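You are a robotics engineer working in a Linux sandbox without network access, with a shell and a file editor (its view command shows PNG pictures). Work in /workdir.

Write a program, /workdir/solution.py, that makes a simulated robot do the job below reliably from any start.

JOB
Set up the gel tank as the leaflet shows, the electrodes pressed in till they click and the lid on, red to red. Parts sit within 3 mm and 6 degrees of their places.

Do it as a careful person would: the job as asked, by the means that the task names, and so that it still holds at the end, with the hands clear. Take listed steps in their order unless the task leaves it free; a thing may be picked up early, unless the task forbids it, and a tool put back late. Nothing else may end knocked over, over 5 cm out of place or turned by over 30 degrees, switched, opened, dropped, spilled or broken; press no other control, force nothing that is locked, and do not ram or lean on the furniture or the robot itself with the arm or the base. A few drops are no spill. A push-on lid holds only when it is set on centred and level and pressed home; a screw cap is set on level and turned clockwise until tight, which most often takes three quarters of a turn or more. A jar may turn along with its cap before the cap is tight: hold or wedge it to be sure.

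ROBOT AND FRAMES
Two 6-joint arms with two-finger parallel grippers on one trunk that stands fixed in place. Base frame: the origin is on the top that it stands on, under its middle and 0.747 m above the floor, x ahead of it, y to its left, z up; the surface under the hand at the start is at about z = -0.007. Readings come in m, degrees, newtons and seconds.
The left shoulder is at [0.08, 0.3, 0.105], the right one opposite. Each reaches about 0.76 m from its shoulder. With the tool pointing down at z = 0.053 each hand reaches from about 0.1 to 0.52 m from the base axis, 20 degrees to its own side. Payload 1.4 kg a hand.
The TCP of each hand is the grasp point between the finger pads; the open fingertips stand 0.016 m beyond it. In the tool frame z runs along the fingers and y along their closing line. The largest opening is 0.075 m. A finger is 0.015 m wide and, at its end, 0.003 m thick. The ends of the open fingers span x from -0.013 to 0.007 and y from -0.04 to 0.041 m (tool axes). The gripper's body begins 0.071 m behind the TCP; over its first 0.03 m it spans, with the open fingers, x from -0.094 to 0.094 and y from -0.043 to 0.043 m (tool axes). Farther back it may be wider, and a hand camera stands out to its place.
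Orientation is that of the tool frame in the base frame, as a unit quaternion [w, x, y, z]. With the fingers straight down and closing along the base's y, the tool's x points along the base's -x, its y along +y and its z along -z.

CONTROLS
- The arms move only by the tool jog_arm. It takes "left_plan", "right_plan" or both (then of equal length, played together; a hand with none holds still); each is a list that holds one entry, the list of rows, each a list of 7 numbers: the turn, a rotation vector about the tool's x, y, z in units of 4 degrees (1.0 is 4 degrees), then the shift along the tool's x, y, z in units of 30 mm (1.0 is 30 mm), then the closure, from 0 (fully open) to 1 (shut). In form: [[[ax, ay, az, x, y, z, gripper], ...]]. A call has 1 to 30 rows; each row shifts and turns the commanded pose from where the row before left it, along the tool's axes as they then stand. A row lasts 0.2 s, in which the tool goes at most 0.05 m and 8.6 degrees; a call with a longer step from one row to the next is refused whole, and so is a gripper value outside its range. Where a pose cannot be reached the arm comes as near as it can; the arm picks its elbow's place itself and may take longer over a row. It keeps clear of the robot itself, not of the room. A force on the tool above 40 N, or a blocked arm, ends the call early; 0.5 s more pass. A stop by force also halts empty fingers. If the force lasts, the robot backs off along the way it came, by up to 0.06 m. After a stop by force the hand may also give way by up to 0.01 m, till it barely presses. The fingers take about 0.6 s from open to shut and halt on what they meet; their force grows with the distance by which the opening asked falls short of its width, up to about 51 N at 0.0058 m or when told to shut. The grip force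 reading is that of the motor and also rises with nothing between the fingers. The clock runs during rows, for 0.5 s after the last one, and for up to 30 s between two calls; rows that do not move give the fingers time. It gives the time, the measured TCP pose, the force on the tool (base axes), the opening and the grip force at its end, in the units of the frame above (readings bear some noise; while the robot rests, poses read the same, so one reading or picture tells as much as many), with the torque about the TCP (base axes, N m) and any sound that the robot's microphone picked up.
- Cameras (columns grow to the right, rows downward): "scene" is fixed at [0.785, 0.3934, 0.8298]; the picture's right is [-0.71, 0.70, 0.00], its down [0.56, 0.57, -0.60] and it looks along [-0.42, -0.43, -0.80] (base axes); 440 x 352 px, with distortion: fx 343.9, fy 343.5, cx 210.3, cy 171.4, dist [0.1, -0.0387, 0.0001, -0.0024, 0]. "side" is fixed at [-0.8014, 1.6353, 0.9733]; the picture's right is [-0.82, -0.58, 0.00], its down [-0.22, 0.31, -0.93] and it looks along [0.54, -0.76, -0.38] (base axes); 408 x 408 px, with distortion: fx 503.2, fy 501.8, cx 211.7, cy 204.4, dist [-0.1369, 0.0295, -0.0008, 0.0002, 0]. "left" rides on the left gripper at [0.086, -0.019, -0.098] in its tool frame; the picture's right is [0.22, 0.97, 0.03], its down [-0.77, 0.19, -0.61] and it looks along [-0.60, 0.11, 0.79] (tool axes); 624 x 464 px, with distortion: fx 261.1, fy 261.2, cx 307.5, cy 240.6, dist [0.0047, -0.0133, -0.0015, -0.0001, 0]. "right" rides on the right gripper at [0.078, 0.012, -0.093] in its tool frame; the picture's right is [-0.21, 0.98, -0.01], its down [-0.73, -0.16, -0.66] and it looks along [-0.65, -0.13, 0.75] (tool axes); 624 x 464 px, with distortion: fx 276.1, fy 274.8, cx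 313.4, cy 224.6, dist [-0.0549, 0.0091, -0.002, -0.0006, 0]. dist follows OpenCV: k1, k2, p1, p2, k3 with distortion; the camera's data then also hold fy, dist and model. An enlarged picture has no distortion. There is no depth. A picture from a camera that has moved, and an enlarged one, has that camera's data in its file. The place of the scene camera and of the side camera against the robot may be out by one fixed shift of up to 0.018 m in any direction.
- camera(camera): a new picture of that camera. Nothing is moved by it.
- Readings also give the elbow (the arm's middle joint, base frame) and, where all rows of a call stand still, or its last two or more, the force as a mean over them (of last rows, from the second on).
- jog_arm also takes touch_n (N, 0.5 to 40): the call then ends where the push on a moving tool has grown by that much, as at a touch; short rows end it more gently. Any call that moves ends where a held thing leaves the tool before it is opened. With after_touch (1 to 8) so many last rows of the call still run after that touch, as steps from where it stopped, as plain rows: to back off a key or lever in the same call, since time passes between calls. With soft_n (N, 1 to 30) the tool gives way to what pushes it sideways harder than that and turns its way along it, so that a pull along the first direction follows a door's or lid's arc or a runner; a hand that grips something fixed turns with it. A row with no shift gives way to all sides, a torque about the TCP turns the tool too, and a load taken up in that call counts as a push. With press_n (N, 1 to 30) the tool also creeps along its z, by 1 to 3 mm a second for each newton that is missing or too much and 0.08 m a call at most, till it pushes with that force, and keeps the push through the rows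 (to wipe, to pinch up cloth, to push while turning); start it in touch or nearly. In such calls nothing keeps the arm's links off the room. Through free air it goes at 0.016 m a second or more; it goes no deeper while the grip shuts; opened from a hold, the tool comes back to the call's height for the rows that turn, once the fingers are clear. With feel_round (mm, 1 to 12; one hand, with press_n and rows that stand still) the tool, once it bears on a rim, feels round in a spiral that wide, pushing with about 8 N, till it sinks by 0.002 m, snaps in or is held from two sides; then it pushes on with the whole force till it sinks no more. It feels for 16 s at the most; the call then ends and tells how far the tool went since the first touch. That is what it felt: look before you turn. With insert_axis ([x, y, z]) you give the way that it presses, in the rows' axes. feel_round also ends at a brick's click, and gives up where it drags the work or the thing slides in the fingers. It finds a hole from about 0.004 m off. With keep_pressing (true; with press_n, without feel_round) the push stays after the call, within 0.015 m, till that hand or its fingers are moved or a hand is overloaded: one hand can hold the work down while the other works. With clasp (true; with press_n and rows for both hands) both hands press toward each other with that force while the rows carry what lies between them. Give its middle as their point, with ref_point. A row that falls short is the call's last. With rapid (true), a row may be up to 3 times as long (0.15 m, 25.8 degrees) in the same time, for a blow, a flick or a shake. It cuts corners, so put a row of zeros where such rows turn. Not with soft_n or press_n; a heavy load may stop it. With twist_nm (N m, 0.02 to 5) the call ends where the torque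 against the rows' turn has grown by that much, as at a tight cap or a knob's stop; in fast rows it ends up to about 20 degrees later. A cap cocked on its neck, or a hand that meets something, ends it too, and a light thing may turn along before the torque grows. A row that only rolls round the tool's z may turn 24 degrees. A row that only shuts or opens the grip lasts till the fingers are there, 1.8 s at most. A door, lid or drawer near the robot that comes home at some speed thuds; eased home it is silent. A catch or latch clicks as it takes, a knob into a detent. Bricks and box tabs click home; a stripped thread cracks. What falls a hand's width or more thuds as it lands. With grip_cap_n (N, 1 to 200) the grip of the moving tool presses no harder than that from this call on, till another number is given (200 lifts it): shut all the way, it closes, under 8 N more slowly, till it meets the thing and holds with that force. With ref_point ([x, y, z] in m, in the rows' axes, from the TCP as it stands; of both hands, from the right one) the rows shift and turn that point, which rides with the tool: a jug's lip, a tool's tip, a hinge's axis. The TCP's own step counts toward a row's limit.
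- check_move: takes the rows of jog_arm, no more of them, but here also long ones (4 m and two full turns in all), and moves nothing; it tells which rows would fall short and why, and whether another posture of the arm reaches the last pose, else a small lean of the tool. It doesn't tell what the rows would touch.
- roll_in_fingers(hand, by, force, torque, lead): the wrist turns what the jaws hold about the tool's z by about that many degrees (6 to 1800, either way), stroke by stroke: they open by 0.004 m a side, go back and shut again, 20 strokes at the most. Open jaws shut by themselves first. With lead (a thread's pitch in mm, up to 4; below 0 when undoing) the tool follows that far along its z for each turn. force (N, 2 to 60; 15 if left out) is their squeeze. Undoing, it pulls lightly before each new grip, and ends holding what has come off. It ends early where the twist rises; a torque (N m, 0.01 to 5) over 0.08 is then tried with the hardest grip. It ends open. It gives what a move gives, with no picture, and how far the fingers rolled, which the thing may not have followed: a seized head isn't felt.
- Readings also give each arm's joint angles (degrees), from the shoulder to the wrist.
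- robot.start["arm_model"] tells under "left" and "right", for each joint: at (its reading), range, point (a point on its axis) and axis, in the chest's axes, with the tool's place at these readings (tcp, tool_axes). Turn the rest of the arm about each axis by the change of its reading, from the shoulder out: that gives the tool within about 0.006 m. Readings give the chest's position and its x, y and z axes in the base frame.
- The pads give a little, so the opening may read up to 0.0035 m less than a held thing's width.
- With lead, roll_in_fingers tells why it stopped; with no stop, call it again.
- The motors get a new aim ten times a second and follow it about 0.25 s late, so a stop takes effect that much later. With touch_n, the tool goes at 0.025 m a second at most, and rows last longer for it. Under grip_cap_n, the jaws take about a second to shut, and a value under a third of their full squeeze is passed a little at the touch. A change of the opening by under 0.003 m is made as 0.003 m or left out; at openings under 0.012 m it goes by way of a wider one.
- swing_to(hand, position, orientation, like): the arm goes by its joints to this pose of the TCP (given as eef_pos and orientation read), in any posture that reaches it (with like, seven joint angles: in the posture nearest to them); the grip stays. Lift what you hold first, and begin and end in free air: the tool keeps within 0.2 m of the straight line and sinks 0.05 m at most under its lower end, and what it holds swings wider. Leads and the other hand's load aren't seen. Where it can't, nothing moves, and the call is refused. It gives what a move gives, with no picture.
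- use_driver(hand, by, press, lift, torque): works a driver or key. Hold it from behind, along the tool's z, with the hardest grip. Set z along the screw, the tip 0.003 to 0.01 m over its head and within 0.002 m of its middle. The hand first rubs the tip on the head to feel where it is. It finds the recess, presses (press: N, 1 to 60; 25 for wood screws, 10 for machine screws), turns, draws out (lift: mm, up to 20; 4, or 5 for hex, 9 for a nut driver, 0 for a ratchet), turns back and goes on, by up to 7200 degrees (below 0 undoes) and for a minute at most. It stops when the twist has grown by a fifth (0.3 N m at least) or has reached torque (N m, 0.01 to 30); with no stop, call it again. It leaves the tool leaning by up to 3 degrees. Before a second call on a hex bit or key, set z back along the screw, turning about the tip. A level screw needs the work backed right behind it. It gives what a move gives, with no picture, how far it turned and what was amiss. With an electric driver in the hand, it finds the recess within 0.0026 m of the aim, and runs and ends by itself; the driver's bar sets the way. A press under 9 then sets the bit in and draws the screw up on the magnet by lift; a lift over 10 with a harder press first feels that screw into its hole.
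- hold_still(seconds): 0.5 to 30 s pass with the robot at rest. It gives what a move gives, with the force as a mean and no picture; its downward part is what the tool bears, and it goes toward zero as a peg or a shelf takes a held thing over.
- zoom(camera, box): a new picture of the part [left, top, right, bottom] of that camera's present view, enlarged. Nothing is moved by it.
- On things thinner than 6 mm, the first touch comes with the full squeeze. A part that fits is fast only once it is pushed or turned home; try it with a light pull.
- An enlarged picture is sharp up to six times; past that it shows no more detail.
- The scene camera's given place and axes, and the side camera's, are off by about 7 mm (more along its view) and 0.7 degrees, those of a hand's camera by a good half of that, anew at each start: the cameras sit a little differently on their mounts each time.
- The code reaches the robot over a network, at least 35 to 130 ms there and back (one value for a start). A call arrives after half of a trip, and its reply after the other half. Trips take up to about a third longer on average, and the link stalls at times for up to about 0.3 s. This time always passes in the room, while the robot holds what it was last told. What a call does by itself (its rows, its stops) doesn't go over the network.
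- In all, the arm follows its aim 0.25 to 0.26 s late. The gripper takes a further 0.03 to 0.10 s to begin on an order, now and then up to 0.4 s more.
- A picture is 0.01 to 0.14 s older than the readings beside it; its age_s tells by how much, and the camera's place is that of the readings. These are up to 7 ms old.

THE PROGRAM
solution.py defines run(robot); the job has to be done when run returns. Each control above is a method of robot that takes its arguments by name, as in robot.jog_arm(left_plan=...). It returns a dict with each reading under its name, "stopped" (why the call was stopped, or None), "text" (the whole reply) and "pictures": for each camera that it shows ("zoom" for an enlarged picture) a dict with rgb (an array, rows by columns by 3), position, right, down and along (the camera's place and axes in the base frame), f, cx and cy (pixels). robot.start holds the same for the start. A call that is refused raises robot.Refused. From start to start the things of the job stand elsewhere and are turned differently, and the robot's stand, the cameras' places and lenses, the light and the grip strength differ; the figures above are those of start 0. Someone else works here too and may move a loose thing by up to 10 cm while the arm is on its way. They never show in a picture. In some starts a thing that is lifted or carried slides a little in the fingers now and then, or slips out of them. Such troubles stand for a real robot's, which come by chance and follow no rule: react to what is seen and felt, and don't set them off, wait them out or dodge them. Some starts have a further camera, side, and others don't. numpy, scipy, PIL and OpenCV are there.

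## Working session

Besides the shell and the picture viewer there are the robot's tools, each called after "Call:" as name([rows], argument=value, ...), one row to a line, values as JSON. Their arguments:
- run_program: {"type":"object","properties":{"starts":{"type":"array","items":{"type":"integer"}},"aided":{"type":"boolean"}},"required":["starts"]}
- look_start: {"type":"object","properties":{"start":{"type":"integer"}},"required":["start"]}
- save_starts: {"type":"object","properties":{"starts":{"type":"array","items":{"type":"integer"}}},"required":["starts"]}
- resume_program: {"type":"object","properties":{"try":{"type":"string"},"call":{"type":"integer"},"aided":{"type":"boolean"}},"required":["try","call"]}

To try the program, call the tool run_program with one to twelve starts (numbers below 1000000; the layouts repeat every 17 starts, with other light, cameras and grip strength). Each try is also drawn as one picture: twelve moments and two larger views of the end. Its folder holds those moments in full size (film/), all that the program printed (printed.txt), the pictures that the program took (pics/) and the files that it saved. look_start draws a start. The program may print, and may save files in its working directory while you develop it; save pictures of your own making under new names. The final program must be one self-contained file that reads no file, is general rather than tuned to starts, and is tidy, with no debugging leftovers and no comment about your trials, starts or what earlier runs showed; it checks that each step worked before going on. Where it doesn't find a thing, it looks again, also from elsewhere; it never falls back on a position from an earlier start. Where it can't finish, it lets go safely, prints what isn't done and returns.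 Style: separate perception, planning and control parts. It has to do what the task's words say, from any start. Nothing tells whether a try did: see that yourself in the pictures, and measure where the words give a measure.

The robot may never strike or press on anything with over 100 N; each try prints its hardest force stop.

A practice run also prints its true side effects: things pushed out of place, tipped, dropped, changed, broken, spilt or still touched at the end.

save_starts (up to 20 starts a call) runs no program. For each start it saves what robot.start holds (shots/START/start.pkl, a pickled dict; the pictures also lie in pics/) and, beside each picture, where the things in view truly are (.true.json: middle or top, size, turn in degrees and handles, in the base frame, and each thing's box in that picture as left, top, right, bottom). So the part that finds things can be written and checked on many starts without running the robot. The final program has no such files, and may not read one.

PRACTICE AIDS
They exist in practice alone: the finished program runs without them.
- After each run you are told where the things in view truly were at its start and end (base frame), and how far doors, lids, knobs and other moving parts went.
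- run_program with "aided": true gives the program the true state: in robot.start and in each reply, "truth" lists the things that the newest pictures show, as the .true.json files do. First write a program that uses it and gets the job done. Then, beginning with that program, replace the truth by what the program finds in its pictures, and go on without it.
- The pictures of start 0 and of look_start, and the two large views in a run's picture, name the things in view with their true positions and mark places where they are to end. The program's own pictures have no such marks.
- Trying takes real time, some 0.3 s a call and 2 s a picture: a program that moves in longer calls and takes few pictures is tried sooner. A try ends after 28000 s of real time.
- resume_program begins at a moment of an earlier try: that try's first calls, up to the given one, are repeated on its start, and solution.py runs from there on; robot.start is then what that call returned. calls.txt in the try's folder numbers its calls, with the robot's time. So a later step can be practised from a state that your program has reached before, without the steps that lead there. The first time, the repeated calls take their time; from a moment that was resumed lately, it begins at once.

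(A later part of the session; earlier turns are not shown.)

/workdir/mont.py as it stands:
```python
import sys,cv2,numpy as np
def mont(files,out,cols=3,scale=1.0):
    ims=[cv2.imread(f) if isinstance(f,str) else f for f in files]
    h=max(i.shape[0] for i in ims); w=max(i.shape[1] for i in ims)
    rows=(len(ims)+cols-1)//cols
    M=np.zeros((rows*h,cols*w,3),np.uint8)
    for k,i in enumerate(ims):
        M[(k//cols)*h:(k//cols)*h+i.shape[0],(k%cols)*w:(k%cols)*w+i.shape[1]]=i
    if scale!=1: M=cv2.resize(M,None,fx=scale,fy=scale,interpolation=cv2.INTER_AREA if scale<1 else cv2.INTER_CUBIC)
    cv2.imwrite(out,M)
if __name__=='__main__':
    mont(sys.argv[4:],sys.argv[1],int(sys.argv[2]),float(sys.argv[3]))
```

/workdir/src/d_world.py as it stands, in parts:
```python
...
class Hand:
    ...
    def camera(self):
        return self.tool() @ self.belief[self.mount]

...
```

View /workdir/tmp/m.png

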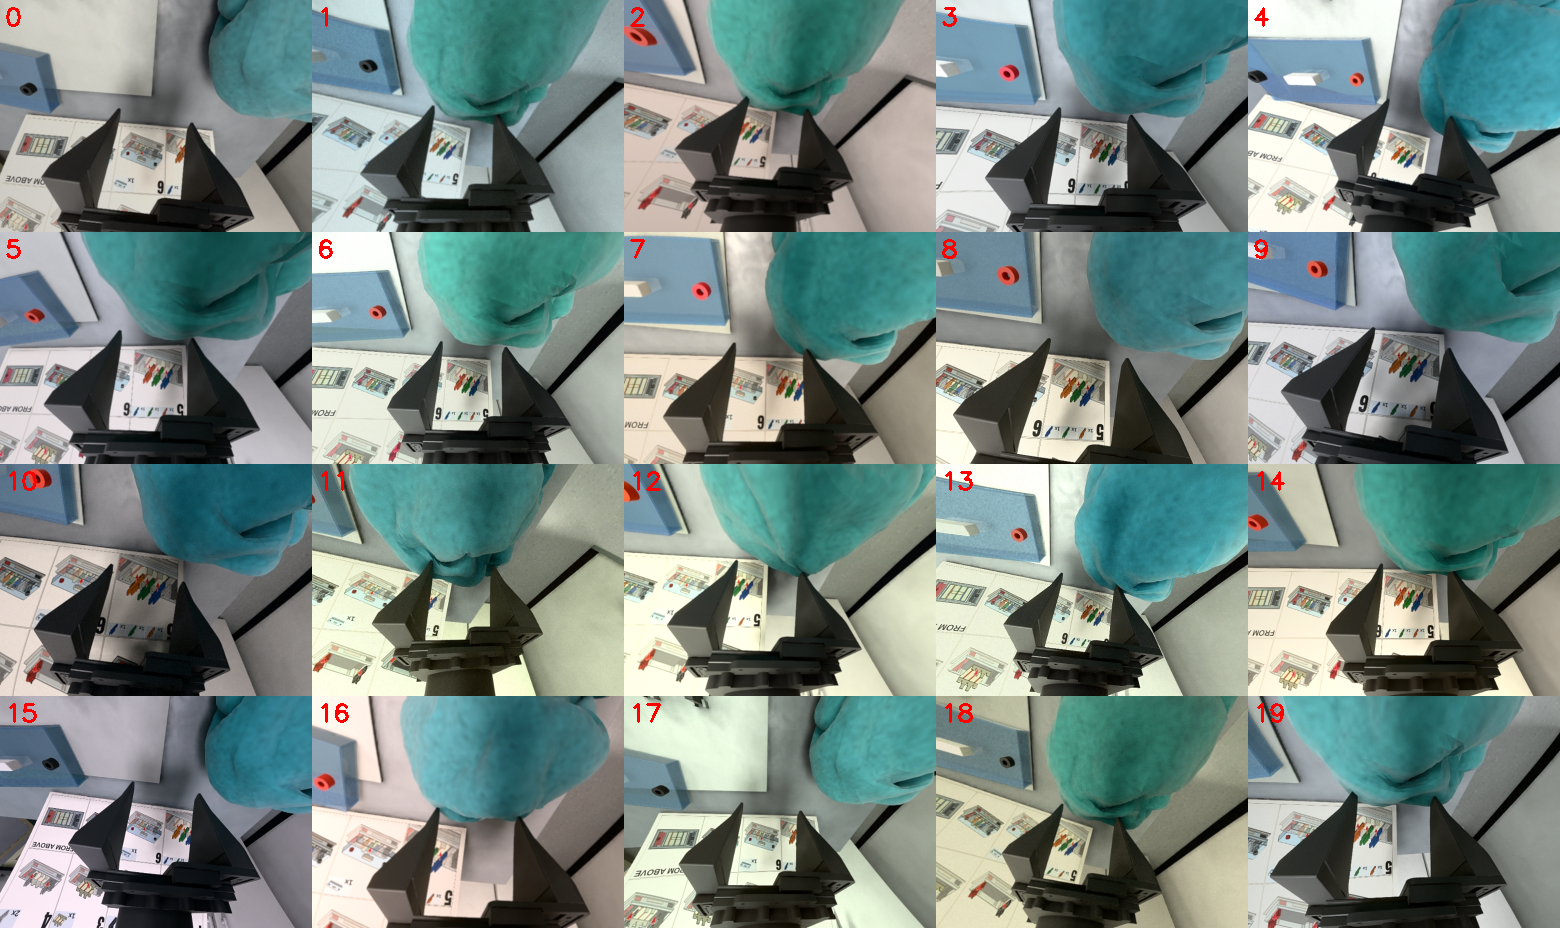

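```bash
cd /workdir && export OMP_NUM_THREADS=1; ls runs/013_start46 runs/013_start46/film; grep -E "move l" runs/013_start46/trace.txt | head -20 | cut -c1-130; python3 - <<'E'
import sys; sys.path.insert(0,'/workdir')
import cv2,glob
from mont import mont
fs=sorted(glob.glob('runs/013_start46/pics/*left.png'))[:4]+['runs/013_start46/pics/000_scene.png','runs/012_start29/pics/000_left.png']
print(fs)
mont([cv2.resize(cv2.imread(f),(624,464)) for f in fs],'/workdir/tmp/m.png',3,.8)
E
```

```text
runs/013_start46:
calls.txt
film
film.png
log.pkl
pics
printed.txt
snap.pkl
solution.py
trace.txt

runs/013_start46/film:
00_0s.png
01_28s.png
02_51s.png
03_78s.png
04_106s.png
05_131s.png
06_157s.png
07_197s.png
08_251s.png
09_313s.png
10_366s.png
11_443s.png
1   move l 11 [392. 295. 250.] err [-2.8 -1.1 -3.2 -0.4  0.9 -0.1] f [-1.0, 0.3, -1.5]  
3   move l 10 [280. 300. 250.] err [ 1.9  0.6  2.2  0.  -0.7 -0.1] f [0.4, 1.0, 0.7]  
33   move l 19 [263. -87. 139.] err [-0.5 -1.4  3.8 -0.7 -0.4  0.1] f [-2.4, 5.1, -3.3]  
35   move l 16 [350. 250. 230.] err [ 1.7 -0.3 -0.4  0.1  0.2  0.1] f [0.6, -0.8, 0.4]  
37   move l 6 [280. 300. 250.] err [-0.9 -2.   2.8 -0.  -0.3  0.2] f [0.4, 0.4, -1.2]  
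['runs/013_start46/pics/000_left.png', 'runs/013_start46/pics/041_left.png', 'runs/013_start46/pics/044_left.png', 'runs/013_start46/pics/000_scene.png', 'runs/012_start29/pics/000_left.png']
```

View /workdir/tmp/m.png

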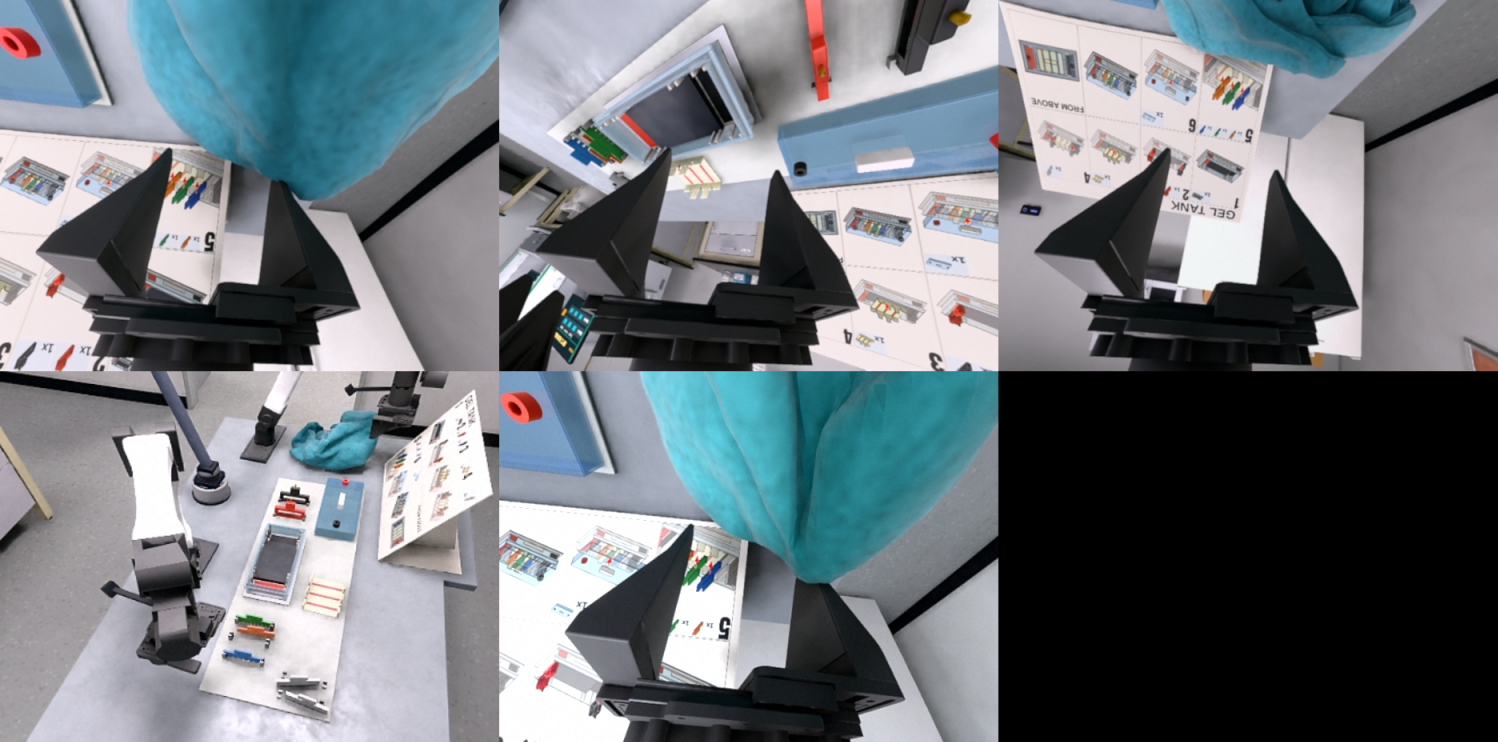

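```bash
cd /workdir && cat > solution.py <<'E'
def run(robot):
    def go(rows,**k):
        r=robot.jog_arm(left_plan=[rows],**k); print(r['left_eef_pos'],r['left_wrist_force'],r['left_width'],r['stopped'])
    def pic(): robot.camera(camera='left')
    Z=[0]*7
    go([[0,0,0,0,0,-.5,0]]*2); pic()
    go([[0,0,0,0,0,0,.8]]*4+[Z]*4); pic()
    go([[0,0,2,0,0,0,0]]*6+[[0,0,-2,0,0,0,0]]*12+[[0,0,2,0,0,0,0]]*6); pic()
    go([[0,0,0,.7,0,0,0]]*4+[[0,0,0,0,0,-.5,0]]*2); pic()
    go([[0,0,0,0,0,-1,0],[0,0,0,0,0,1,0]]*5); pic()
    go([[0,0,0,0,1.5,0,0],[0,0,0,0,-1.5,0,0]]*5); pic()
    go([[0,0,0,0,0,-4,0],Z],rapid=True); pic()
E
```

```text
(no output)
```

Call:
run_program(starts=[12,29,46], aided=true)

```text
start 12: the program ran to its end; ended at 16 s after 14 calls; force stops 0; side effects: none; picture: runs/014_start12/film.png
truly, at the start (base frame, m): gel tray middle [0.395, -0.274, 0.021], turned -88.0 degrees; casting gate middle [0.396, -0.501, 0.022], turned 110.0 degrees; casting gate middle [0.421, -0.536, 0.022], turned 86.0 degrees; blue gel comb middle [0.278, -0.485, 0.023], turned -85.0 degrees; green gel comb middle [0.271, -0.397, 0.023], turned 95.0 degrees; orange gel comb middle [0.282, -0.421, 0.02], turned 99.0 degrees; gel tank lid middle [0.365, 0.029, 0.027], turned 95.0 degrees; black electrode middle [0.237, 0.03, 0.035], turned -85.0 degrees; red electrode middle [0.242, -0.033, 0.035], turned 95.0 degrees; teal lab t-shirt middle [0.29, 0.312, 0.038], its own corners (two of the hem, then the upper outer ends) [[0.307, 0.405, -0.006], [0.291, 0.372, -0.006], [0.225, 0.398, 0.021], [0.245, 0.392, 0.012]], the middle of its top edge [0.269, 0.258, 0.072], 14% lying open; gel tank leaflet middle [0.566, 0.102, 0.125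], turned -84.0 degrees; small gel pack middle [0.154, -0.628, -0.183]; teal sample box inner wall middle [0.136, -0.486, -0.191], turned to 0.0 degrees (shut 90.0, open 0.0); teal sample box front wall middle [0.187, -0.482, -0.191], turned to -0.0 degrees (shut 90.0, open 0.0); gel tank middle [0.264, -0.217, 0.024], turned -85.0 degrees; teal sample box left front ear middle [0.176, -0.368, -0.191], turned to -0.0 degrees (shut 90.0, open 0.0)
truly, at the end (base frame, m): gel tray middle [0.395, -0.274, 0.021], turned -88.0 degrees; casting gate middle [0.396, -0.501, 0.022], turned 110.0 degrees; casting gate middle [0.421, -0.536, 0.022], turned 86.0 degrees; blue gel comb middle [0.278, -0.485, 0.023], turned -85.0 degrees; green gel comb middle [0.271, -0.397, 0.023], turned 95.0 degrees; orange gel comb middle [0.282, -0.421, 0.02], turned 99.0 degrees; gel tank lid middle [0.365, 0.029, 0.027], turned 95.0 degrees; black electrode middle [0.237, 0.03, 0.035], turned -85.0 degrees; red electrode middle [0.242, -0.033, 0.035], turned 95.0 degrees; teal lab t-shirt middle [0.291, 0.31, 0.037], its own corners (two of the hem, then the upper outer ends) [[0.307, 0.406, -0.006], [0.291, 0.372, -0.006], [0.223, 0.397, 0.024], [0.249, 0.4, 0.015]], the middle of its top edge [0.269, 0.251, 0.066], 14% lying open; small gel pack middle [0.154, -0.628, -0.183]; teal sample box inner wall middle [0.136, -0.486, -0.191], turned to 0.0 degrees (shut 90.0, open 0.0); teal sample box front wall middle [0.187, -0.482, -0.191], turned to -0.0 degrees (shut 90.0, open 0.0); gel tank leaflet middle [0.566, 0.102, 0.125], turned -84.0 degrees; gel tank middle [0.264, -0.217, 0.024], turned -85.0 degrees; teal sample box left front ear middle [0.176, -0.368, -0.191], turned to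 -0.0 degrees (shut 90.0, open 0.0)
truly, parts that move: teal sample box inner wall turns from 90 (shut) to 0 (open) degrees: 0 at the start, 0 to 0 on the way, 0 at the end; teal sample box front wall turns from 90 (shut) to 0 (open) degrees: -0 at the start, -0 to -0 on the way, -0 at the end; teal sample box left front ear turns from 90 (shut) to 0 (open) degrees: -0 at the start, -0 to -0 on the way, -0 at the end
[0.3901, 0.2947, 0.1474] [-5.2, 0.8, -1.8] 0.0749 None
[0.3906, 0.2954, 0.1473] [-2.4, -0.8, -1.0] 0.0749 None
[0.3917, 0.2974, 0.1469] [-4.1, -1.3, -2.3] 0.0749 None
[0.3095, 0.2969, 0.1701] [-0.8, -0.4, -1.7] 0.0749 None
[0.3092, 0.297, 0.1703] [-1.2, 0.9, -1.0] 0.0749 None
[0.3117, 0.2986, 0.1723] [0.6, 1.0, 1.2] 0.0749 None
[0.3118, 0.2973, 0.172] [-0.3, 0.3, 0.1] 0.0749 None

start 29: the program ran to its end; ended at 20 s after 14 calls; force stops 0; side effects: ts shirt is still touched; picture: runs/014_start29/film.png
truly, at the start (base frame, m): gel tray middle [0.395, -0.274, 0.021], turned -88.0 degrees; casting gate middle [0.396, -0.501, 0.022], turned 110.0 degrees; casting gate middle [0.421, -0.536, 0.022], turned 86.0 degrees; blue gel comb middle [0.278, -0.485, 0.023], turned -85.0 degrees; green gel comb middle [0.271, -0.397, 0.023], turned 95.0 degrees; orange gel comb middle [0.282, -0.421, 0.02], turned 99.0 degrees; gel tank lid middle [0.365, 0.029, 0.027], turned 95.0 degrees; black electrode middle [0.237, 0.03, 0.035], turned -85.0 degrees; red electrode middle [0.242, -0.033, 0.035], turned 95.0 degrees; teal lab t-shirt middle [0.288, 0.311, 0.04], its own corners (two of the hem, then the upper outer ends) [[0.307, 0.405, -0.006], [0.291, 0.372, -0.006], [0.224, 0.399, 0.021], [0.237, 0.391, 0.013]], the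 middle of its top edge [0.27, 0.26, 0.075], 13% lying open; gel tank leaflet middle [0.566, 0.102, 0.125], turned -84.0 degrees; luer adapter middle [0.364, 0.343, -0.167], turned -85.0 degrees; luer adapter middle [0.417, 0.348, -0.167], turned -85.0 degrees; port stopper middle [0.475, 0.352, -0.168], turned -85.0 degrees; gel tank middle [0.264, -0.217, 0.024], turned -85.0 degrees; gel tank kit board middle [0.317, -0.213, 0.008], turned -85.0 degrees
truly, at the end (base frame, m): gel tray middle [0.395, -0.274, 0.021], turned -88.0 degrees; casting gate middle [0.396, -0.501, 0.022], turned 110.0 degrees; casting gate middle [0.421, -0.536, 0.022], turned 86.0 degrees; blue gel comb middle [0.278, -0.485, 0.023], turned -85.0 degrees; green gel comb middle [0.271, -0.397, 0.023], turned 95.0 degrees; orange gel comb middle [0.282, -0.421, 0.02], turned 99.0 degrees; gel tank lid middle [0.365, 0.029, 0.027], turned 95.0 degrees; black electrode middle [0.237, 0.03, 0.035], turned -85.0 degrees; red electrode middle [0.242, -0.033, 0.035], turned 95.0 degrees; teal lab t-shirt middle [0.284, 0.312, 0.042], its own corners (two of the hem, then the upper outer ends) [[0.307, 0.405, -0.006], [0.291, 0.372, -0.006], [0.221, 0.397, 0.022], [0.237, 0.394, -0.004]], the middle of its top edge [0.263, 0.248, 0.056], 13% lying open; gel tank leaflet middle [0.566, 0.102, 0.125], turned -84.0 degrees; luer adapter middle [0.364, 0.343, -0.167], turned -85.0 degrees; luer adapter middle [0.417, 0.348, -0.167], turned -85.0 degrees; gel tank middle [0.264, -0.217, 0.024], turned -85.0 degrees; port stopper middle [0.475, 0.352, -0.168], turned -85.0 degrees; gel tank kit board middle [0.317, -0.213, 0.008], turned -85.0 degrees
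[0.3902, 0.2947, 0.1469] [-6.3, -0.3, -2.3] 0.075 None
[0.3911, 0.2956, 0.1466] [-0.3, 0.0, -1.3] 0.0746 None
[0.3918, 0.296, 0.1467] [-5.3, 0.4, -2.2] 0.0746 None
[0.3102, 0.2963, 0.171] [-1.7, -1.2, -0.8] 0.0746 None
[0.3103, 0.2963, 0.171] [-0.6, -0.5, -1.2] 0.0746 None
[0.3104, 0.2963, 0.1698] [2.0, 0.0, 1.6] 0.0746 None
[0.3098, 0.2965, 0.1709] [-0.2, 0.9, -1.4] 0.0746 None

start 46: the program ran to its end; ended at 16 s after 14 calls; force stops 0; side effects: none; picture: runs/014_start46/film.png
truly, at the start (base frame, m): gel tray middle [0.395, -0.274, 0.021], turned -88.0 degrees; casting gate middle [0.396, -0.501, 0.022], turned 110.0 degrees; casting gate middle [0.421, -0.536, 0.022], turned 86.0 degrees; blue gel comb middle [0.278, -0.485, 0.023], turned -85.0 degrees; green gel comb middle [0.271, -0.397, 0.023], turned 95.0 degrees; orange gel comb middle [0.282, -0.421, 0.02], turned 99.0 degrees; gel tank lid middle [0.365, 0.029, 0.027], turned 95.0 degrees; black electrode middle [0.237, 0.03, 0.035], turned -85.0 degrees; red electrode middle [0.242, -0.033, 0.035], turned 95.0 degrees; teal lab t-shirt middle [0.293, 0.314, 0.04], its own corners (two of the hem, then the upper outer ends) [[0.307, 0.406, -0.006], [0.291, 0.372, -0.006], [0.225, 0.399, 0.02], [0.26, 0.414, 0.023]], the middle of its top edge [0.273, 0.261, 0.076], 14% lying open; gel tank leaflet middle [0.566, 0.102, 0.125], turned -84.0 degrees; gel tank middle [0.264, -0.217, 0.024], turned -85.0 degrees; gel tank kit board middle [0.317, -0.213, 0.008], turned -85.0 degrees; vacuum manifold kit board middle [0.472, 0.045, -0.182], turned -85.0 degrees
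truly, at the end (base frame, m): gel tray middle [0.395, -0.274, 0.021], turned -88.0 degrees; casting gate middle [0.396, -0.501, 0.022], turned 110.0 degrees; casting gate middle [0.421, -0.536, 0.022], turned 86.0 degrees; blue gel comb middle [0.278, -0.485, 0.023], turned -85.0 degrees; green gel comb middle [0.271, -0.397, 0.023], turned 95.0 degrees; orange gel comb middle [0.282, -0.421, 0.02], turned 99.0 degrees; gel tank lid middle [0.365, 0.029, 0.027], turned 95.0 degrees; black electrode middle [0.237, 0.03, 0.035], turned -85.0 degrees; red electrode middle [0.242, -0.033, 0.035], turned 95.0 degrees; teal lab t-shirt middle [0.294, 0.314, 0.036], its own corners (two of the hem, then the upper outer ends) [[0.307, 0.406, -0.006], [0.291, 0.372, -0.006], [0.222, 0.397, 0.024], [0.295, 0.426, -0.007]], the middle of its top edge [0.269, 0.249, 0.066], 15% lying open; gel tank leaflet middle [0.566, 0.102, 0.125], turned -84.0 degrees; gel tank middle [0.264, -0.217, 0.024], turned -85.0 degrees; gel tank kit board middle [0.317, -0.213, 0.008], turned -85.0 degrees
[0.3911, 0.2952, 0.1476] [-1.7, 0.0, -1.4] 0.0749 None
[0.3927, 0.2947, 0.1472] [0.2, 0.3, -0.6] 0.0746 None
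[0.3923, 0.2954, 0.1475] [-2.1, 0.1, -1.4] 0.0746 None
[0.3092, 0.2955, 0.1705] [-2.2, 0.1, -2.4] 0.0746 None
[0.3096, 0.2951, 0.1709] [-0.1, 0.3, -1.1] 0.0746 None
[0.3091, 0.2962, 0.1715] [-2.0, 1.2, -1.6] 0.0746 None
[0.3087, 0.295, 0.1729] [1.5, 0.8, 1.0] 0.0746 None
```

```bash
cd /workdir && cat > tmp/lefts.py <<'E'
import sys; sys.path.insert(0,'/workdir')
import cv2,glob
from mont import mont
R=sorted(glob.glob(f'runs/{sys.argv[1]}_*')); fs=[f for r in R for f in sorted(glob.glob(r+'/pics/*left.png'))]
mont([cv2.resize(cv2.imread(f)[40:360,200:480],(196,224)) for f in fs],'/workdir/tmp/m.png',len(fs)//len(R),1)
E
python3 tmp/lefts.py 014
```

```text
(no output)
```

View /workdir/tmp/m.png

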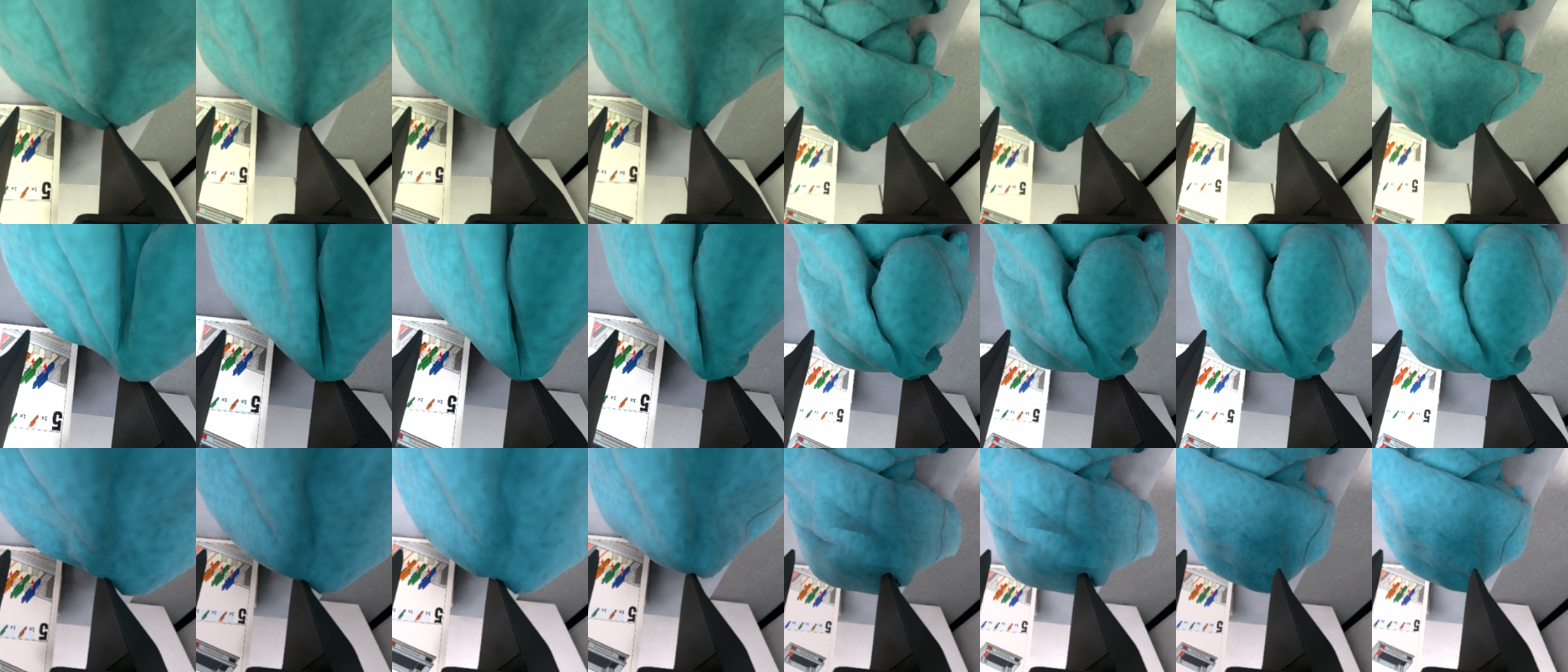

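```bash
cd /workdir && cat > solution.py <<'E'
def run(robot):
    def go(rows,**k):
        r=robot.jog_arm(left_plan=[rows],**k); print(r['left_eef_pos'][::2],r['stopped'] or '',end=' ')
    def pic(): robot.camera(camera='left')
    Z=[0]*7
    go([[0,0,0,.7,0,-.4,0]]*4); pic()
    go([[0,0,0,0,0,0,1]]*7+[Z]*5); pic()
    go([[0,0,0,0,1.5,0,0],[0,0,0,0,-1.5,0,0],[0,0,0,0,-1.5,0,0],[0,0,0,0,1.5,0,0]]*3); pic()
    go([[0,0,5,0,0,0,0]]*4+[[0,0,-5,0,0,0,0]]*8+[[0,0,5,0,0,0,0]]*4); pic()
    go([[0,-2,0,0,0,-.9,0]]*3); pic()
    go([[0,0,0,0,0,2.5,0],[0,0,0,0,0,-2.5,0]]*5,rapid=True); pic()
    go([[0,-6,0,0,0,0,0],[0,6,0,0,0,0,0]]*4+[[5,0,0,0,0,0,0],[-5,0,0,0,0,0,0]]*4,rapid=True); pic()
E
```

```text
(no output)
```

Call:
run_program(starts=[29,46,63,80,97], aided=true)

```text
start 29: the program ran to its end; ended at 20 s after 14 calls; force stops 0; side effects: ts shirt was pushed out of place; ts shirt is still touched; picture: runs/015_start29/film.png
truly, at the start (base frame, m): gel tray middle [0.395, -0.274, 0.021], turned -88.0 degrees; casting gate middle [0.396, -0.501, 0.022], turned 110.0 degrees; casting gate middle [0.421, -0.536, 0.022], turned 86.0 degrees; blue gel comb middle [0.278, -0.485, 0.023], turned -85.0 degrees; green gel comb middle [0.271, -0.397, 0.023], turned 95.0 degrees; orange gel comb middle [0.282, -0.421, 0.02], turned 99.0 degrees; gel tank lid middle [0.365, 0.029, 0.027], turned 95.0 degrees; black electrode middle [0.237, 0.03, 0.035], turned -85.0 degrees; red electrode middle [0.242, -0.033, 0.035], turned 95.0 degrees; teal lab t-shirt middle [0.288, 0.311, 0.04], its own corners (two of the hem, then the upper outer ends) [[0.307, 0.405, -0.006], [0.291, 0.372, -0.006], [0.224, 0.399, 0.021], [0.237, 0.391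, 0.013]], the middle of its top edge [0.27, 0.26, 0.075], 13% lying open; gel tank leaflet middle [0.566, 0.102, 0.125], turned -84.0 degrees; luer adapter middle [0.364, 0.343, -0.167], turned -85.0 degrees; luer adapter middle [0.417, 0.348, -0.167], turned -85.0 degrees; port stopper middle [0.475, 0.352, -0.168], turned -85.0 degrees; gel tank middle [0.264, -0.217, 0.024], turned -85.0 degrees; gel tank kit board middle [0.317, -0.213, 0.008], turned -85.0 degrees
truly, at the end (base frame, m): gel tray middle [0.395, -0.274, 0.021], turned -88.0 degrees; casting gate middle [0.396, -0.501, 0.022], turned 110.0 degrees; casting gate middle [0.421, -0.536, 0.022], turned 86.0 degrees; blue gel comb middle [0.278, -0.485, 0.023], turned -85.0 degrees; green gel comb middle [0.271, -0.397, 0.023], turned 95.0 degrees; orange gel comb middle [0.282, -0.421, 0.02], turned 99.0 degrees; gel tank lid middle [0.365, 0.029, 0.027], turned 95.0 degrees; black electrode middle [0.237, 0.03, 0.035], turned -85.0 degrees; red electrode middle [0.242, -0.033, 0.035], turned 95.0 degrees; teal lab t-shirt middle [0.276, 0.317, 0.062], its own corners (two of the hem, then the upper outer ends) [[0.307, 0.405, -0.006], [0.291, 0.372, -0.006], [0.215, 0.402, 0.022], [0.248, 0.398, 0.062]], the middle of its top edge [0.236, 0.29, 0.067], 11% lying open; gel tank middle [0.264, -0.217, 0.024], turned -85.0 degrees; gel tank leaflet middle [0.566, 0.102, 0.125], turned -84.0 degrees; gel tank kit board middle [0.317, -0.213, 0.008], turned -85.0 degrees; luer adapter middle [0.364, 0.343, -0.167], turned -85.0 degrees; luer adapter middle [0.417, 0.348, -0.167], turned -85.0 degrees
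[0.3113, 0.1704]  [0.3108, 0.1706]  [0.3062, 0.1678]  [0.3081, 0.1709]  [0.2978, 0.2488]  [0.3029, 0.2495]  [0.3006, 0.2492]

start 46: the program ran to its end; ended at 20 s after 14 calls; force stops 0; side effects: none; picture: runs/015_start46/film.png
truly, at the start (base frame, m): gel tray middle [0.395, -0.274, 0.021], turned -88.0 degrees; casting gate middle [0.396, -0.501, 0.022], turned 110.0 degrees; casting gate middle [0.421, -0.536, 0.022], turned 86.0 degrees; blue gel comb middle [0.278, -0.485, 0.023], turned -85.0 degrees; green gel comb middle [0.271, -0.397, 0.023], turned 95.0 degrees; orange gel comb middle [0.282, -0.421, 0.02], turned 99.0 degrees; gel tank lid middle [0.365, 0.029, 0.027], turned 95.0 degrees; black electrode middle [0.237, 0.03, 0.035], turned -85.0 degrees; red electrode middle [0.242, -0.033, 0.035], turned 95.0 degrees; teal lab t-shirt middle [0.293, 0.314, 0.04], its own corners (two of the hem, then the upper outer ends) [[0.307, 0.406, -0.006], [0.291, 0.372, -0.006], [0.225, 0.399, 0.02], [0.26, 0.414, 0.023]], the middle of its top edge [0.273, 0.261, 0.076], 14% lying open; gel tank leaflet middle [0.566, 0.102, 0.125], turned -84.0 degrees; gel tank middle [0.264, -0.217, 0.024], turned -85.0 degrees; gel tank kit board middle [0.317, -0.213, 0.008], turned -85.0 degrees; vacuum manifold kit board middle [0.472, 0.045, -0.182], turned -85.0 degrees
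truly, at the end (base frame, m): gel tray middle [0.395, -0.274, 0.021], turned -88.0 degrees; casting gate middle [0.396, -0.501, 0.022], turned 110.0 degrees; casting gate middle [0.421, -0.536, 0.022], turned 86.0 degrees; blue gel comb middle [0.278, -0.485, 0.023], turned -85.0 degrees; green gel comb middle [0.271, -0.397, 0.023], turned 95.0 degrees; orange gel comb middle [0.282, -0.421, 0.02], turned 99.0 degrees; gel tank lid middle [0.365, 0.029, 0.027], turned 95.0 degrees; black electrode middle [0.237, 0.03, 0.035], turned -85.0 degrees; red electrode middle [0.242, -0.033, 0.035], turned 95.0 degrees; teal lab t-shirt middle [0.284, 0.312, 0.038], its own corners (two of the hem, then the upper outer ends) [[0.307, 0.406, -0.006], [0.291, 0.372, -0.006], [0.223, 0.398, 0.023], [0.25, 0.406, 0.01]], the middle of its top edge [0.255, 0.245, 0.063], 14% lying open; gel tank middle [0.264, -0.217, 0.024], turned -85.0 degrees; gel tank leaflet middle [0.566, 0.102, 0.125], turned -84.0 degrees; gel tank kit board middle [0.317, -0.213, 0.008], turned -85.0 degrees
[0.3131, 0.1706]  [0.3117, 0.17]  [0.3118, 0.1707]  [0.3091, 0.1714]  [0.301, 0.2503]  [0.3007, 0.251]  [0.3005, 0.2496]

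start 63: the program ran to its end; ended at 20 s after 14 calls; force stops 0; side effects: none; picture: runs/015_start63/film.png
truly, at the start (base frame, m): gel tray middle [0.395, -0.274, 0.021], turned -88.0 degrees; casting gate middle [0.396, -0.501, 0.022], turned 110.0 degrees; casting gate middle [0.421, -0.536, 0.022], turned 86.0 degrees; blue gel comb middle [0.278, -0.485, 0.023], turned -85.0 degrees; green gel comb middle [0.271, -0.397, 0.023], turned 95.0 degrees; orange gel comb middle [0.282, -0.421, 0.02], turned 99.0 degrees; gel tank lid middle [0.365, 0.029, 0.027], turned 95.0 degrees; black electrode middle [0.237, 0.03, 0.035], turned -85.0 degrees; red electrode middle [0.242, -0.033, 0.035], turned 95.0 degrees; teal lab t-shirt middle [0.273, 0.302, 0.036], its own corners (two of the hem, then the upper outer ends) [[0.307, 0.404, -0.006], [0.291, 0.372, -0.006], [0.225, 0.397, 0.023], [0.239, 0.398, -0.004]], the middle of its top edge [0.255, 0.236, 0.062], 13% lying open; gel tank leaflet middle [0.566, 0.102, 0.125], turned -84.0 degrees; gel tank middle [0.264, -0.217, 0.024], turned -85.0 degrees; gel tank kit board middle [0.317, -0.213, 0.008], turned -85.0 degrees; vacuum manifold kit board middle [0.472, 0.045, -0.182], turned -85.0 degrees
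truly, at the end (base frame, m): gel tray middle [0.395, -0.274, 0.021], turned -88.0 degrees; casting gate middle [0.396, -0.501, 0.022], turned 110.0 degrees; casting gate middle [0.421, -0.536, 0.022], turned 86.0 degrees; blue gel comb middle [0.278, -0.485, 0.023], turned -85.0 degrees; green gel comb middle [0.271, -0.397, 0.023], turned 95.0 degrees; orange gel comb middle [0.282, -0.421, 0.02], turned 99.0 degrees; gel tank lid middle [0.365, 0.029, 0.027], turned 95.0 degrees; black electrode middle [0.237, 0.03, 0.035], turned -85.0 degrees; red electrode middle [0.242, -0.033, 0.035], turned 95.0 degrees; teal lab t-shirt middle [0.273, 0.302, 0.036], its own corners (two of the hem, then the upper outer ends) [[0.307, 0.404, -0.006], [0.291, 0.372, -0.006], [0.225, 0.397, 0.023], [0.239, 0.398, -0.004]], the middle of its top edge [0.255, 0.236, 0.062], 13% lying open; gel tank middle [0.264, -0.217, 0.024], turned -85.0 degrees; gel tank leaflet middle [0.566, 0.102, 0.125], turned -84.0 degrees; gel tank kit board middle [0.317, -0.213, 0.008], turned -85.0 degrees
[0.3129, 0.1703]  [0.3111, 0.1703]  [0.3099, 0.1707]  [0.3083, 0.1707]  [0.3001, 0.2485]  [0.3007, 0.2492]  [0.3017, 0.249]

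start 80: the program ran to its end; ended at 22 s after 14 calls; force stops 0; side effects: none; picture: runs/015_start80/film.png
truly, at the start (base frame, m): gel tray middle [0.395, -0.274, 0.021], turned -88.0 degrees; casting gate middle [0.396, -0.501, 0.022], turned 110.0 degrees; casting gate middle [0.421, -0.536, 0.022], turned 86.0 degrees; blue gel comb middle [0.278, -0.485, 0.023], turned -85.0 degrees; green gel comb middle [0.271, -0.397, 0.023], turned 95.0 degrees; orange gel comb middle [0.282, -0.421, 0.02], turned 99.0 degrees; gel tank lid middle [0.365, 0.029, 0.027], turned 95.0 degrees; black electrode middle [0.237, 0.03, 0.035], turned -85.0 degrees; red electrode middle [0.242, -0.033, 0.035], turned 95.0 degrees; teal lab t-shirt middle [0.273, 0.303, 0.037], its own corners (two of the hem, then the upper outer ends) [[0.307, 0.404, -0.006], [0.291, 0.372, -0.006], [0.225, 0.397, 0.023], [0.239, 0.397, -0.004]], the middle of its top edge [0.254, 0.238, 0.066], 13% lying open; gel tank leaflet middle [0.566, 0.102, 0.125], turned -84.0 degrees; gel tank middle [0.264, -0.217, 0.024], turned -85.0 degrees; gel tank kit board middle [0.317, -0.213, 0.008], turned -85.0 degrees; vacuum manifold kit board middle [0.472, 0.045, -0.182], turned -85.0 degrees
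truly, at the end (base frame, m): gel tray middle [0.395, -0.274, 0.021], turned -88.0 degrees; casting gate middle [0.396, -0.501, 0.022], turned 110.0 degrees; casting gate middle [0.421, -0.536, 0.022], turned 86.0 degrees; blue gel comb middle [0.278, -0.485, 0.023], turned -85.0 degrees; green gel comb middle [0.271, -0.397, 0.023], turned 95.0 degrees; orange gel comb middle [0.282, -0.421, 0.02], turned 99.0 degrees; gel tank lid middle [0.365, 0.029, 0.027], turned 95.0 degrees; black electrode middle [0.237, 0.03, 0.035], turned -85.0 degrees; red electrode middle [0.242, -0.033, 0.035], turned 95.0 degrees; teal lab t-shirt middle [0.273, 0.303, 0.037], its own corners (two of the hem, then the upper outer ends) [[0.307, 0.404, -0.006], [0.291, 0.372, -0.006], [0.225, 0.397, 0.023], [0.239, 0.397, -0.004]], the middle of its top edge [0.254, 0.238, 0.066], 13% lying open; gel tank middle [0.264, -0.217, 0.024], turned -85.0 degrees; gel tank leaflet middle [0.566, 0.102, 0.125], turned -84.0 degrees; gel tank kit board middle [0.317, -0.213, 0.008], turned -85.0 degrees
[0.3138, 0.1703]  [0.3111, 0.1698]  [0.3134, 0.1677]  [0.3083, 0.1711]  [0.3023, 0.2483]  [0.3003, 0.2537]  [0.3017, 0.2509]

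start 97: the program ran to its end; ended at 20 s after 14 calls; force stops 0; side effects: none; picture: runs/015_start97/film.png
truly, at the start (base frame, m): gel tray middle [0.395, -0.274, 0.021], turned -88.0 degrees; casting gate middle [0.396, -0.501, 0.022], turned 110.0 degrees; casting gate middle [0.421, -0.536, 0.022], turned 86.0 degrees; blue gel comb middle [0.278, -0.485, 0.023], turned -85.0 degrees; green gel comb middle [0.271, -0.397, 0.023], turned 95.0 degrees; orange gel comb middle [0.282, -0.421, 0.02], turned 99.0 degrees; gel tank lid middle [0.365, 0.029, 0.027], turned 95.0 degrees; black electrode middle [0.237, 0.03, 0.035], turned -85.0 degrees; red electrode middle [0.242, -0.033, 0.035], turned 95.0 degrees; teal lab t-shirt middle [0.289, 0.309, 0.039], its own corners (two of the hem, then the upper outer ends) [[0.307, 0.405, -0.006], [0.291, 0.372, -0.006], [0.224, 0.398, 0.022], [0.246, 0.396, 0.014]], the middle of its top edge [0.275, 0.253, 0.071], 14% lying open; gel tank leaflet middle [0.566, 0.102, 0.125], turned -84.0 degrees; gel tank middle [0.264, -0.217, 0.024], turned -85.0 degrees; gel tank kit board middle [0.317, -0.213, 0.008], turned -85.0 degrees
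truly, at the end (base frame, m): gel tray middle [0.395, -0.274, 0.021], turned -88.0 degrees; casting gate middle [0.396, -0.501, 0.022], turned 110.0 degrees; casting gate middle [0.421, -0.536, 0.022], turned 86.0 degrees; blue gel comb middle [0.278, -0.485, 0.023], turned -85.0 degrees; green gel comb middle [0.271, -0.397, 0.023], turned 95.0 degrees; orange gel comb middle [0.282, -0.421, 0.02], turned 99.0 degrees; gel tank lid middle [0.365, 0.029, 0.027], turned 95.0 degrees; black electrode middle [0.237, 0.03, 0.035], turned -85.0 degrees; red electrode middle [0.242, -0.033, 0.035], turned 95.0 degrees; teal lab t-shirt middle [0.28, 0.308, 0.037], its own corners (two of the hem, then the upper outer ends) [[0.307, 0.405, -0.006], [0.291, 0.372, -0.006], [0.223, 0.397, 0.024], [0.241, 0.395, -0.004]], the middle of its top edge [0.26, 0.24, 0.06], 14% lying open; gel tank middle [0.264, -0.217, 0.024], turned -85.0 degrees; gel tank leaflet middle [0.566, 0.102, 0.125], turned -84.0 degrees; gel tank kit board middle [0.317, -0.213, 0.008], turned -85.0 degrees
[0.314, 0.1699]  [0.3116, 0.1698]  [0.3098, 0.1701]  [0.3079, 0.1716]  [0.3003, 0.2496]  [0.3, 0.246]  [0.3004, 0.2492]
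```

```bash
cd /workdir && python3 tmp/lefts.py 015
```

```text
(no output)
```

View /workdir/tmp/m.png

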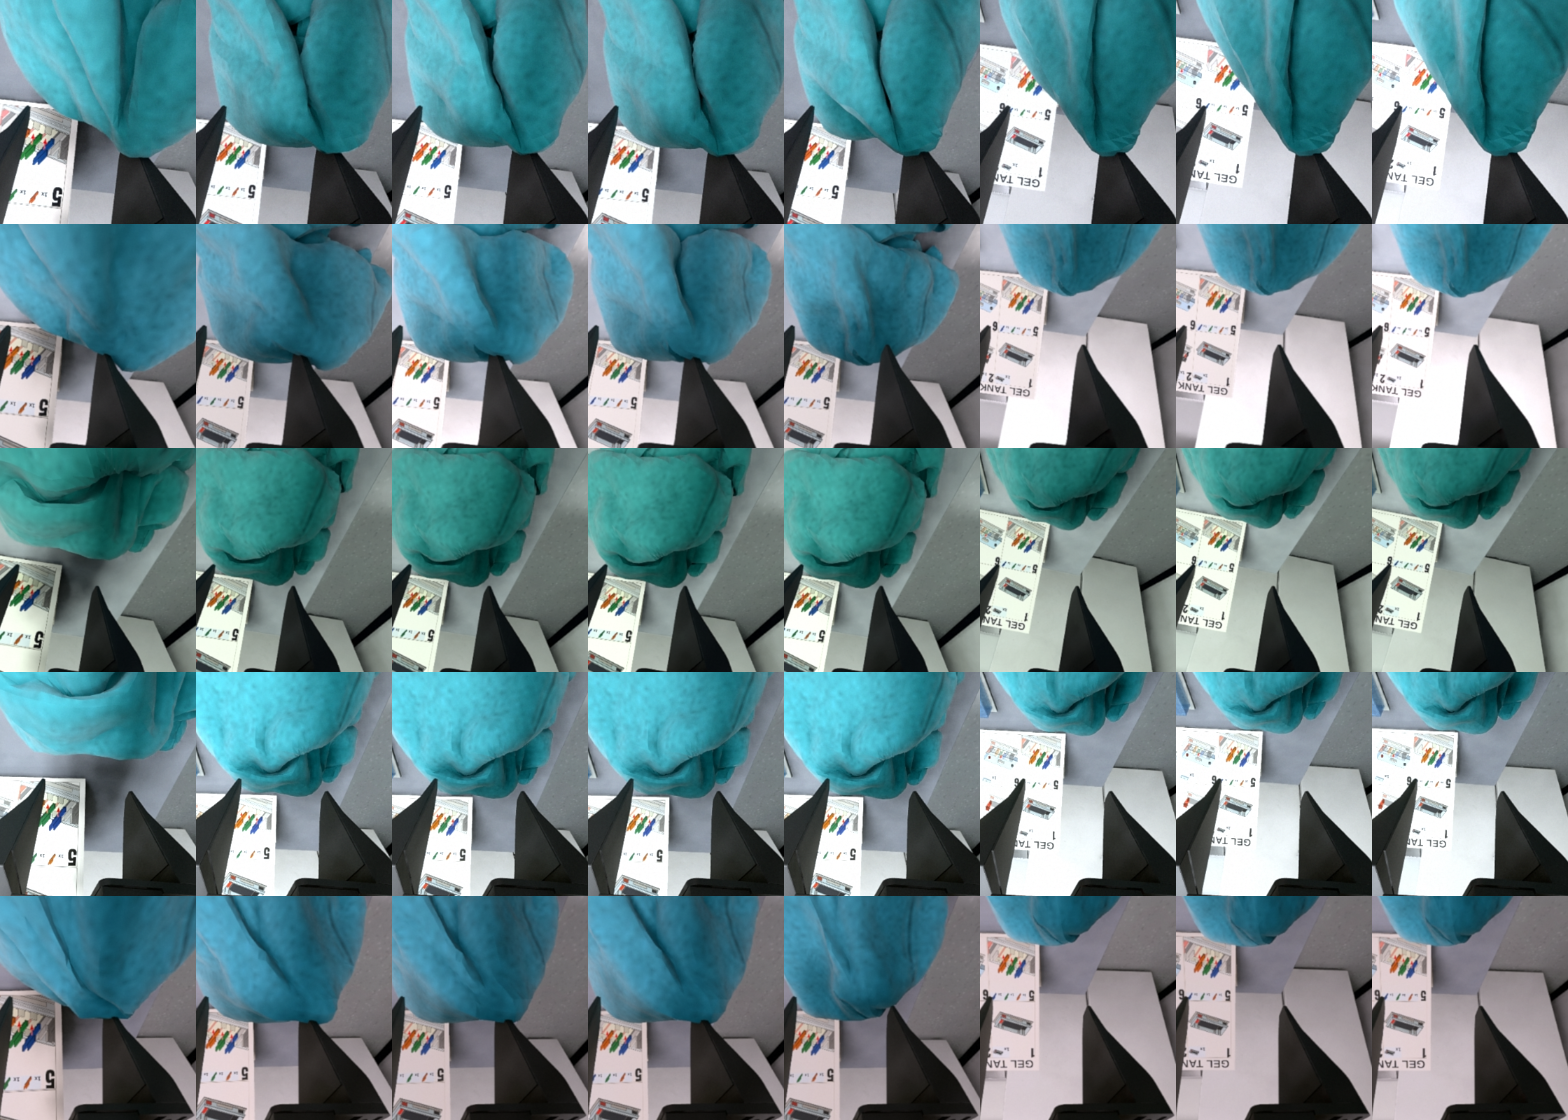

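```bash
cd /workdir && cat > solution.py <<'E'
def run(robot):
    def go(rows,**k):
        r=robot.jog_arm(left_plan=[rows],**k); print(r['left_eef_pos'][::2],r['stopped'] or '',end=' ')
    def pic(): robot.camera(camera='left')
    Z=[0]*7
    def roll(n,g): return [[0,0,5*(1 if n>0 else -1),0,0,0,g]]*abs(n)
    go([[0,0,0,0,0,-.75,0]]*2+[[0,0,0,.7,0,0,0]]*4); pic()
    go(roll(5,0)+roll(-10,0)+roll(5,0)); pic()
    go(roll(5,1)+roll(-10,1)+[Z]*5+roll(5,0)); pic()
    go(roll(-5,1)+roll(10,1)+[Z]*5+roll(-5,0)); pic()
    go([[0,0,0,0,0,.7,0]]*5+[Z]*3+[[0,0,0,0,0,-.7,0]]*5); pic()
    go([[0,0,0,0,0,.7,0]]*3+roll(4,0)+roll(-8,0)+roll(4,0)+[[0,0,0,0,0,-.7,0]]*3); pic()
    go([[0,-2,0,0,0,-.5,0]]*3); pic()
E
```

```text
(no output)
```

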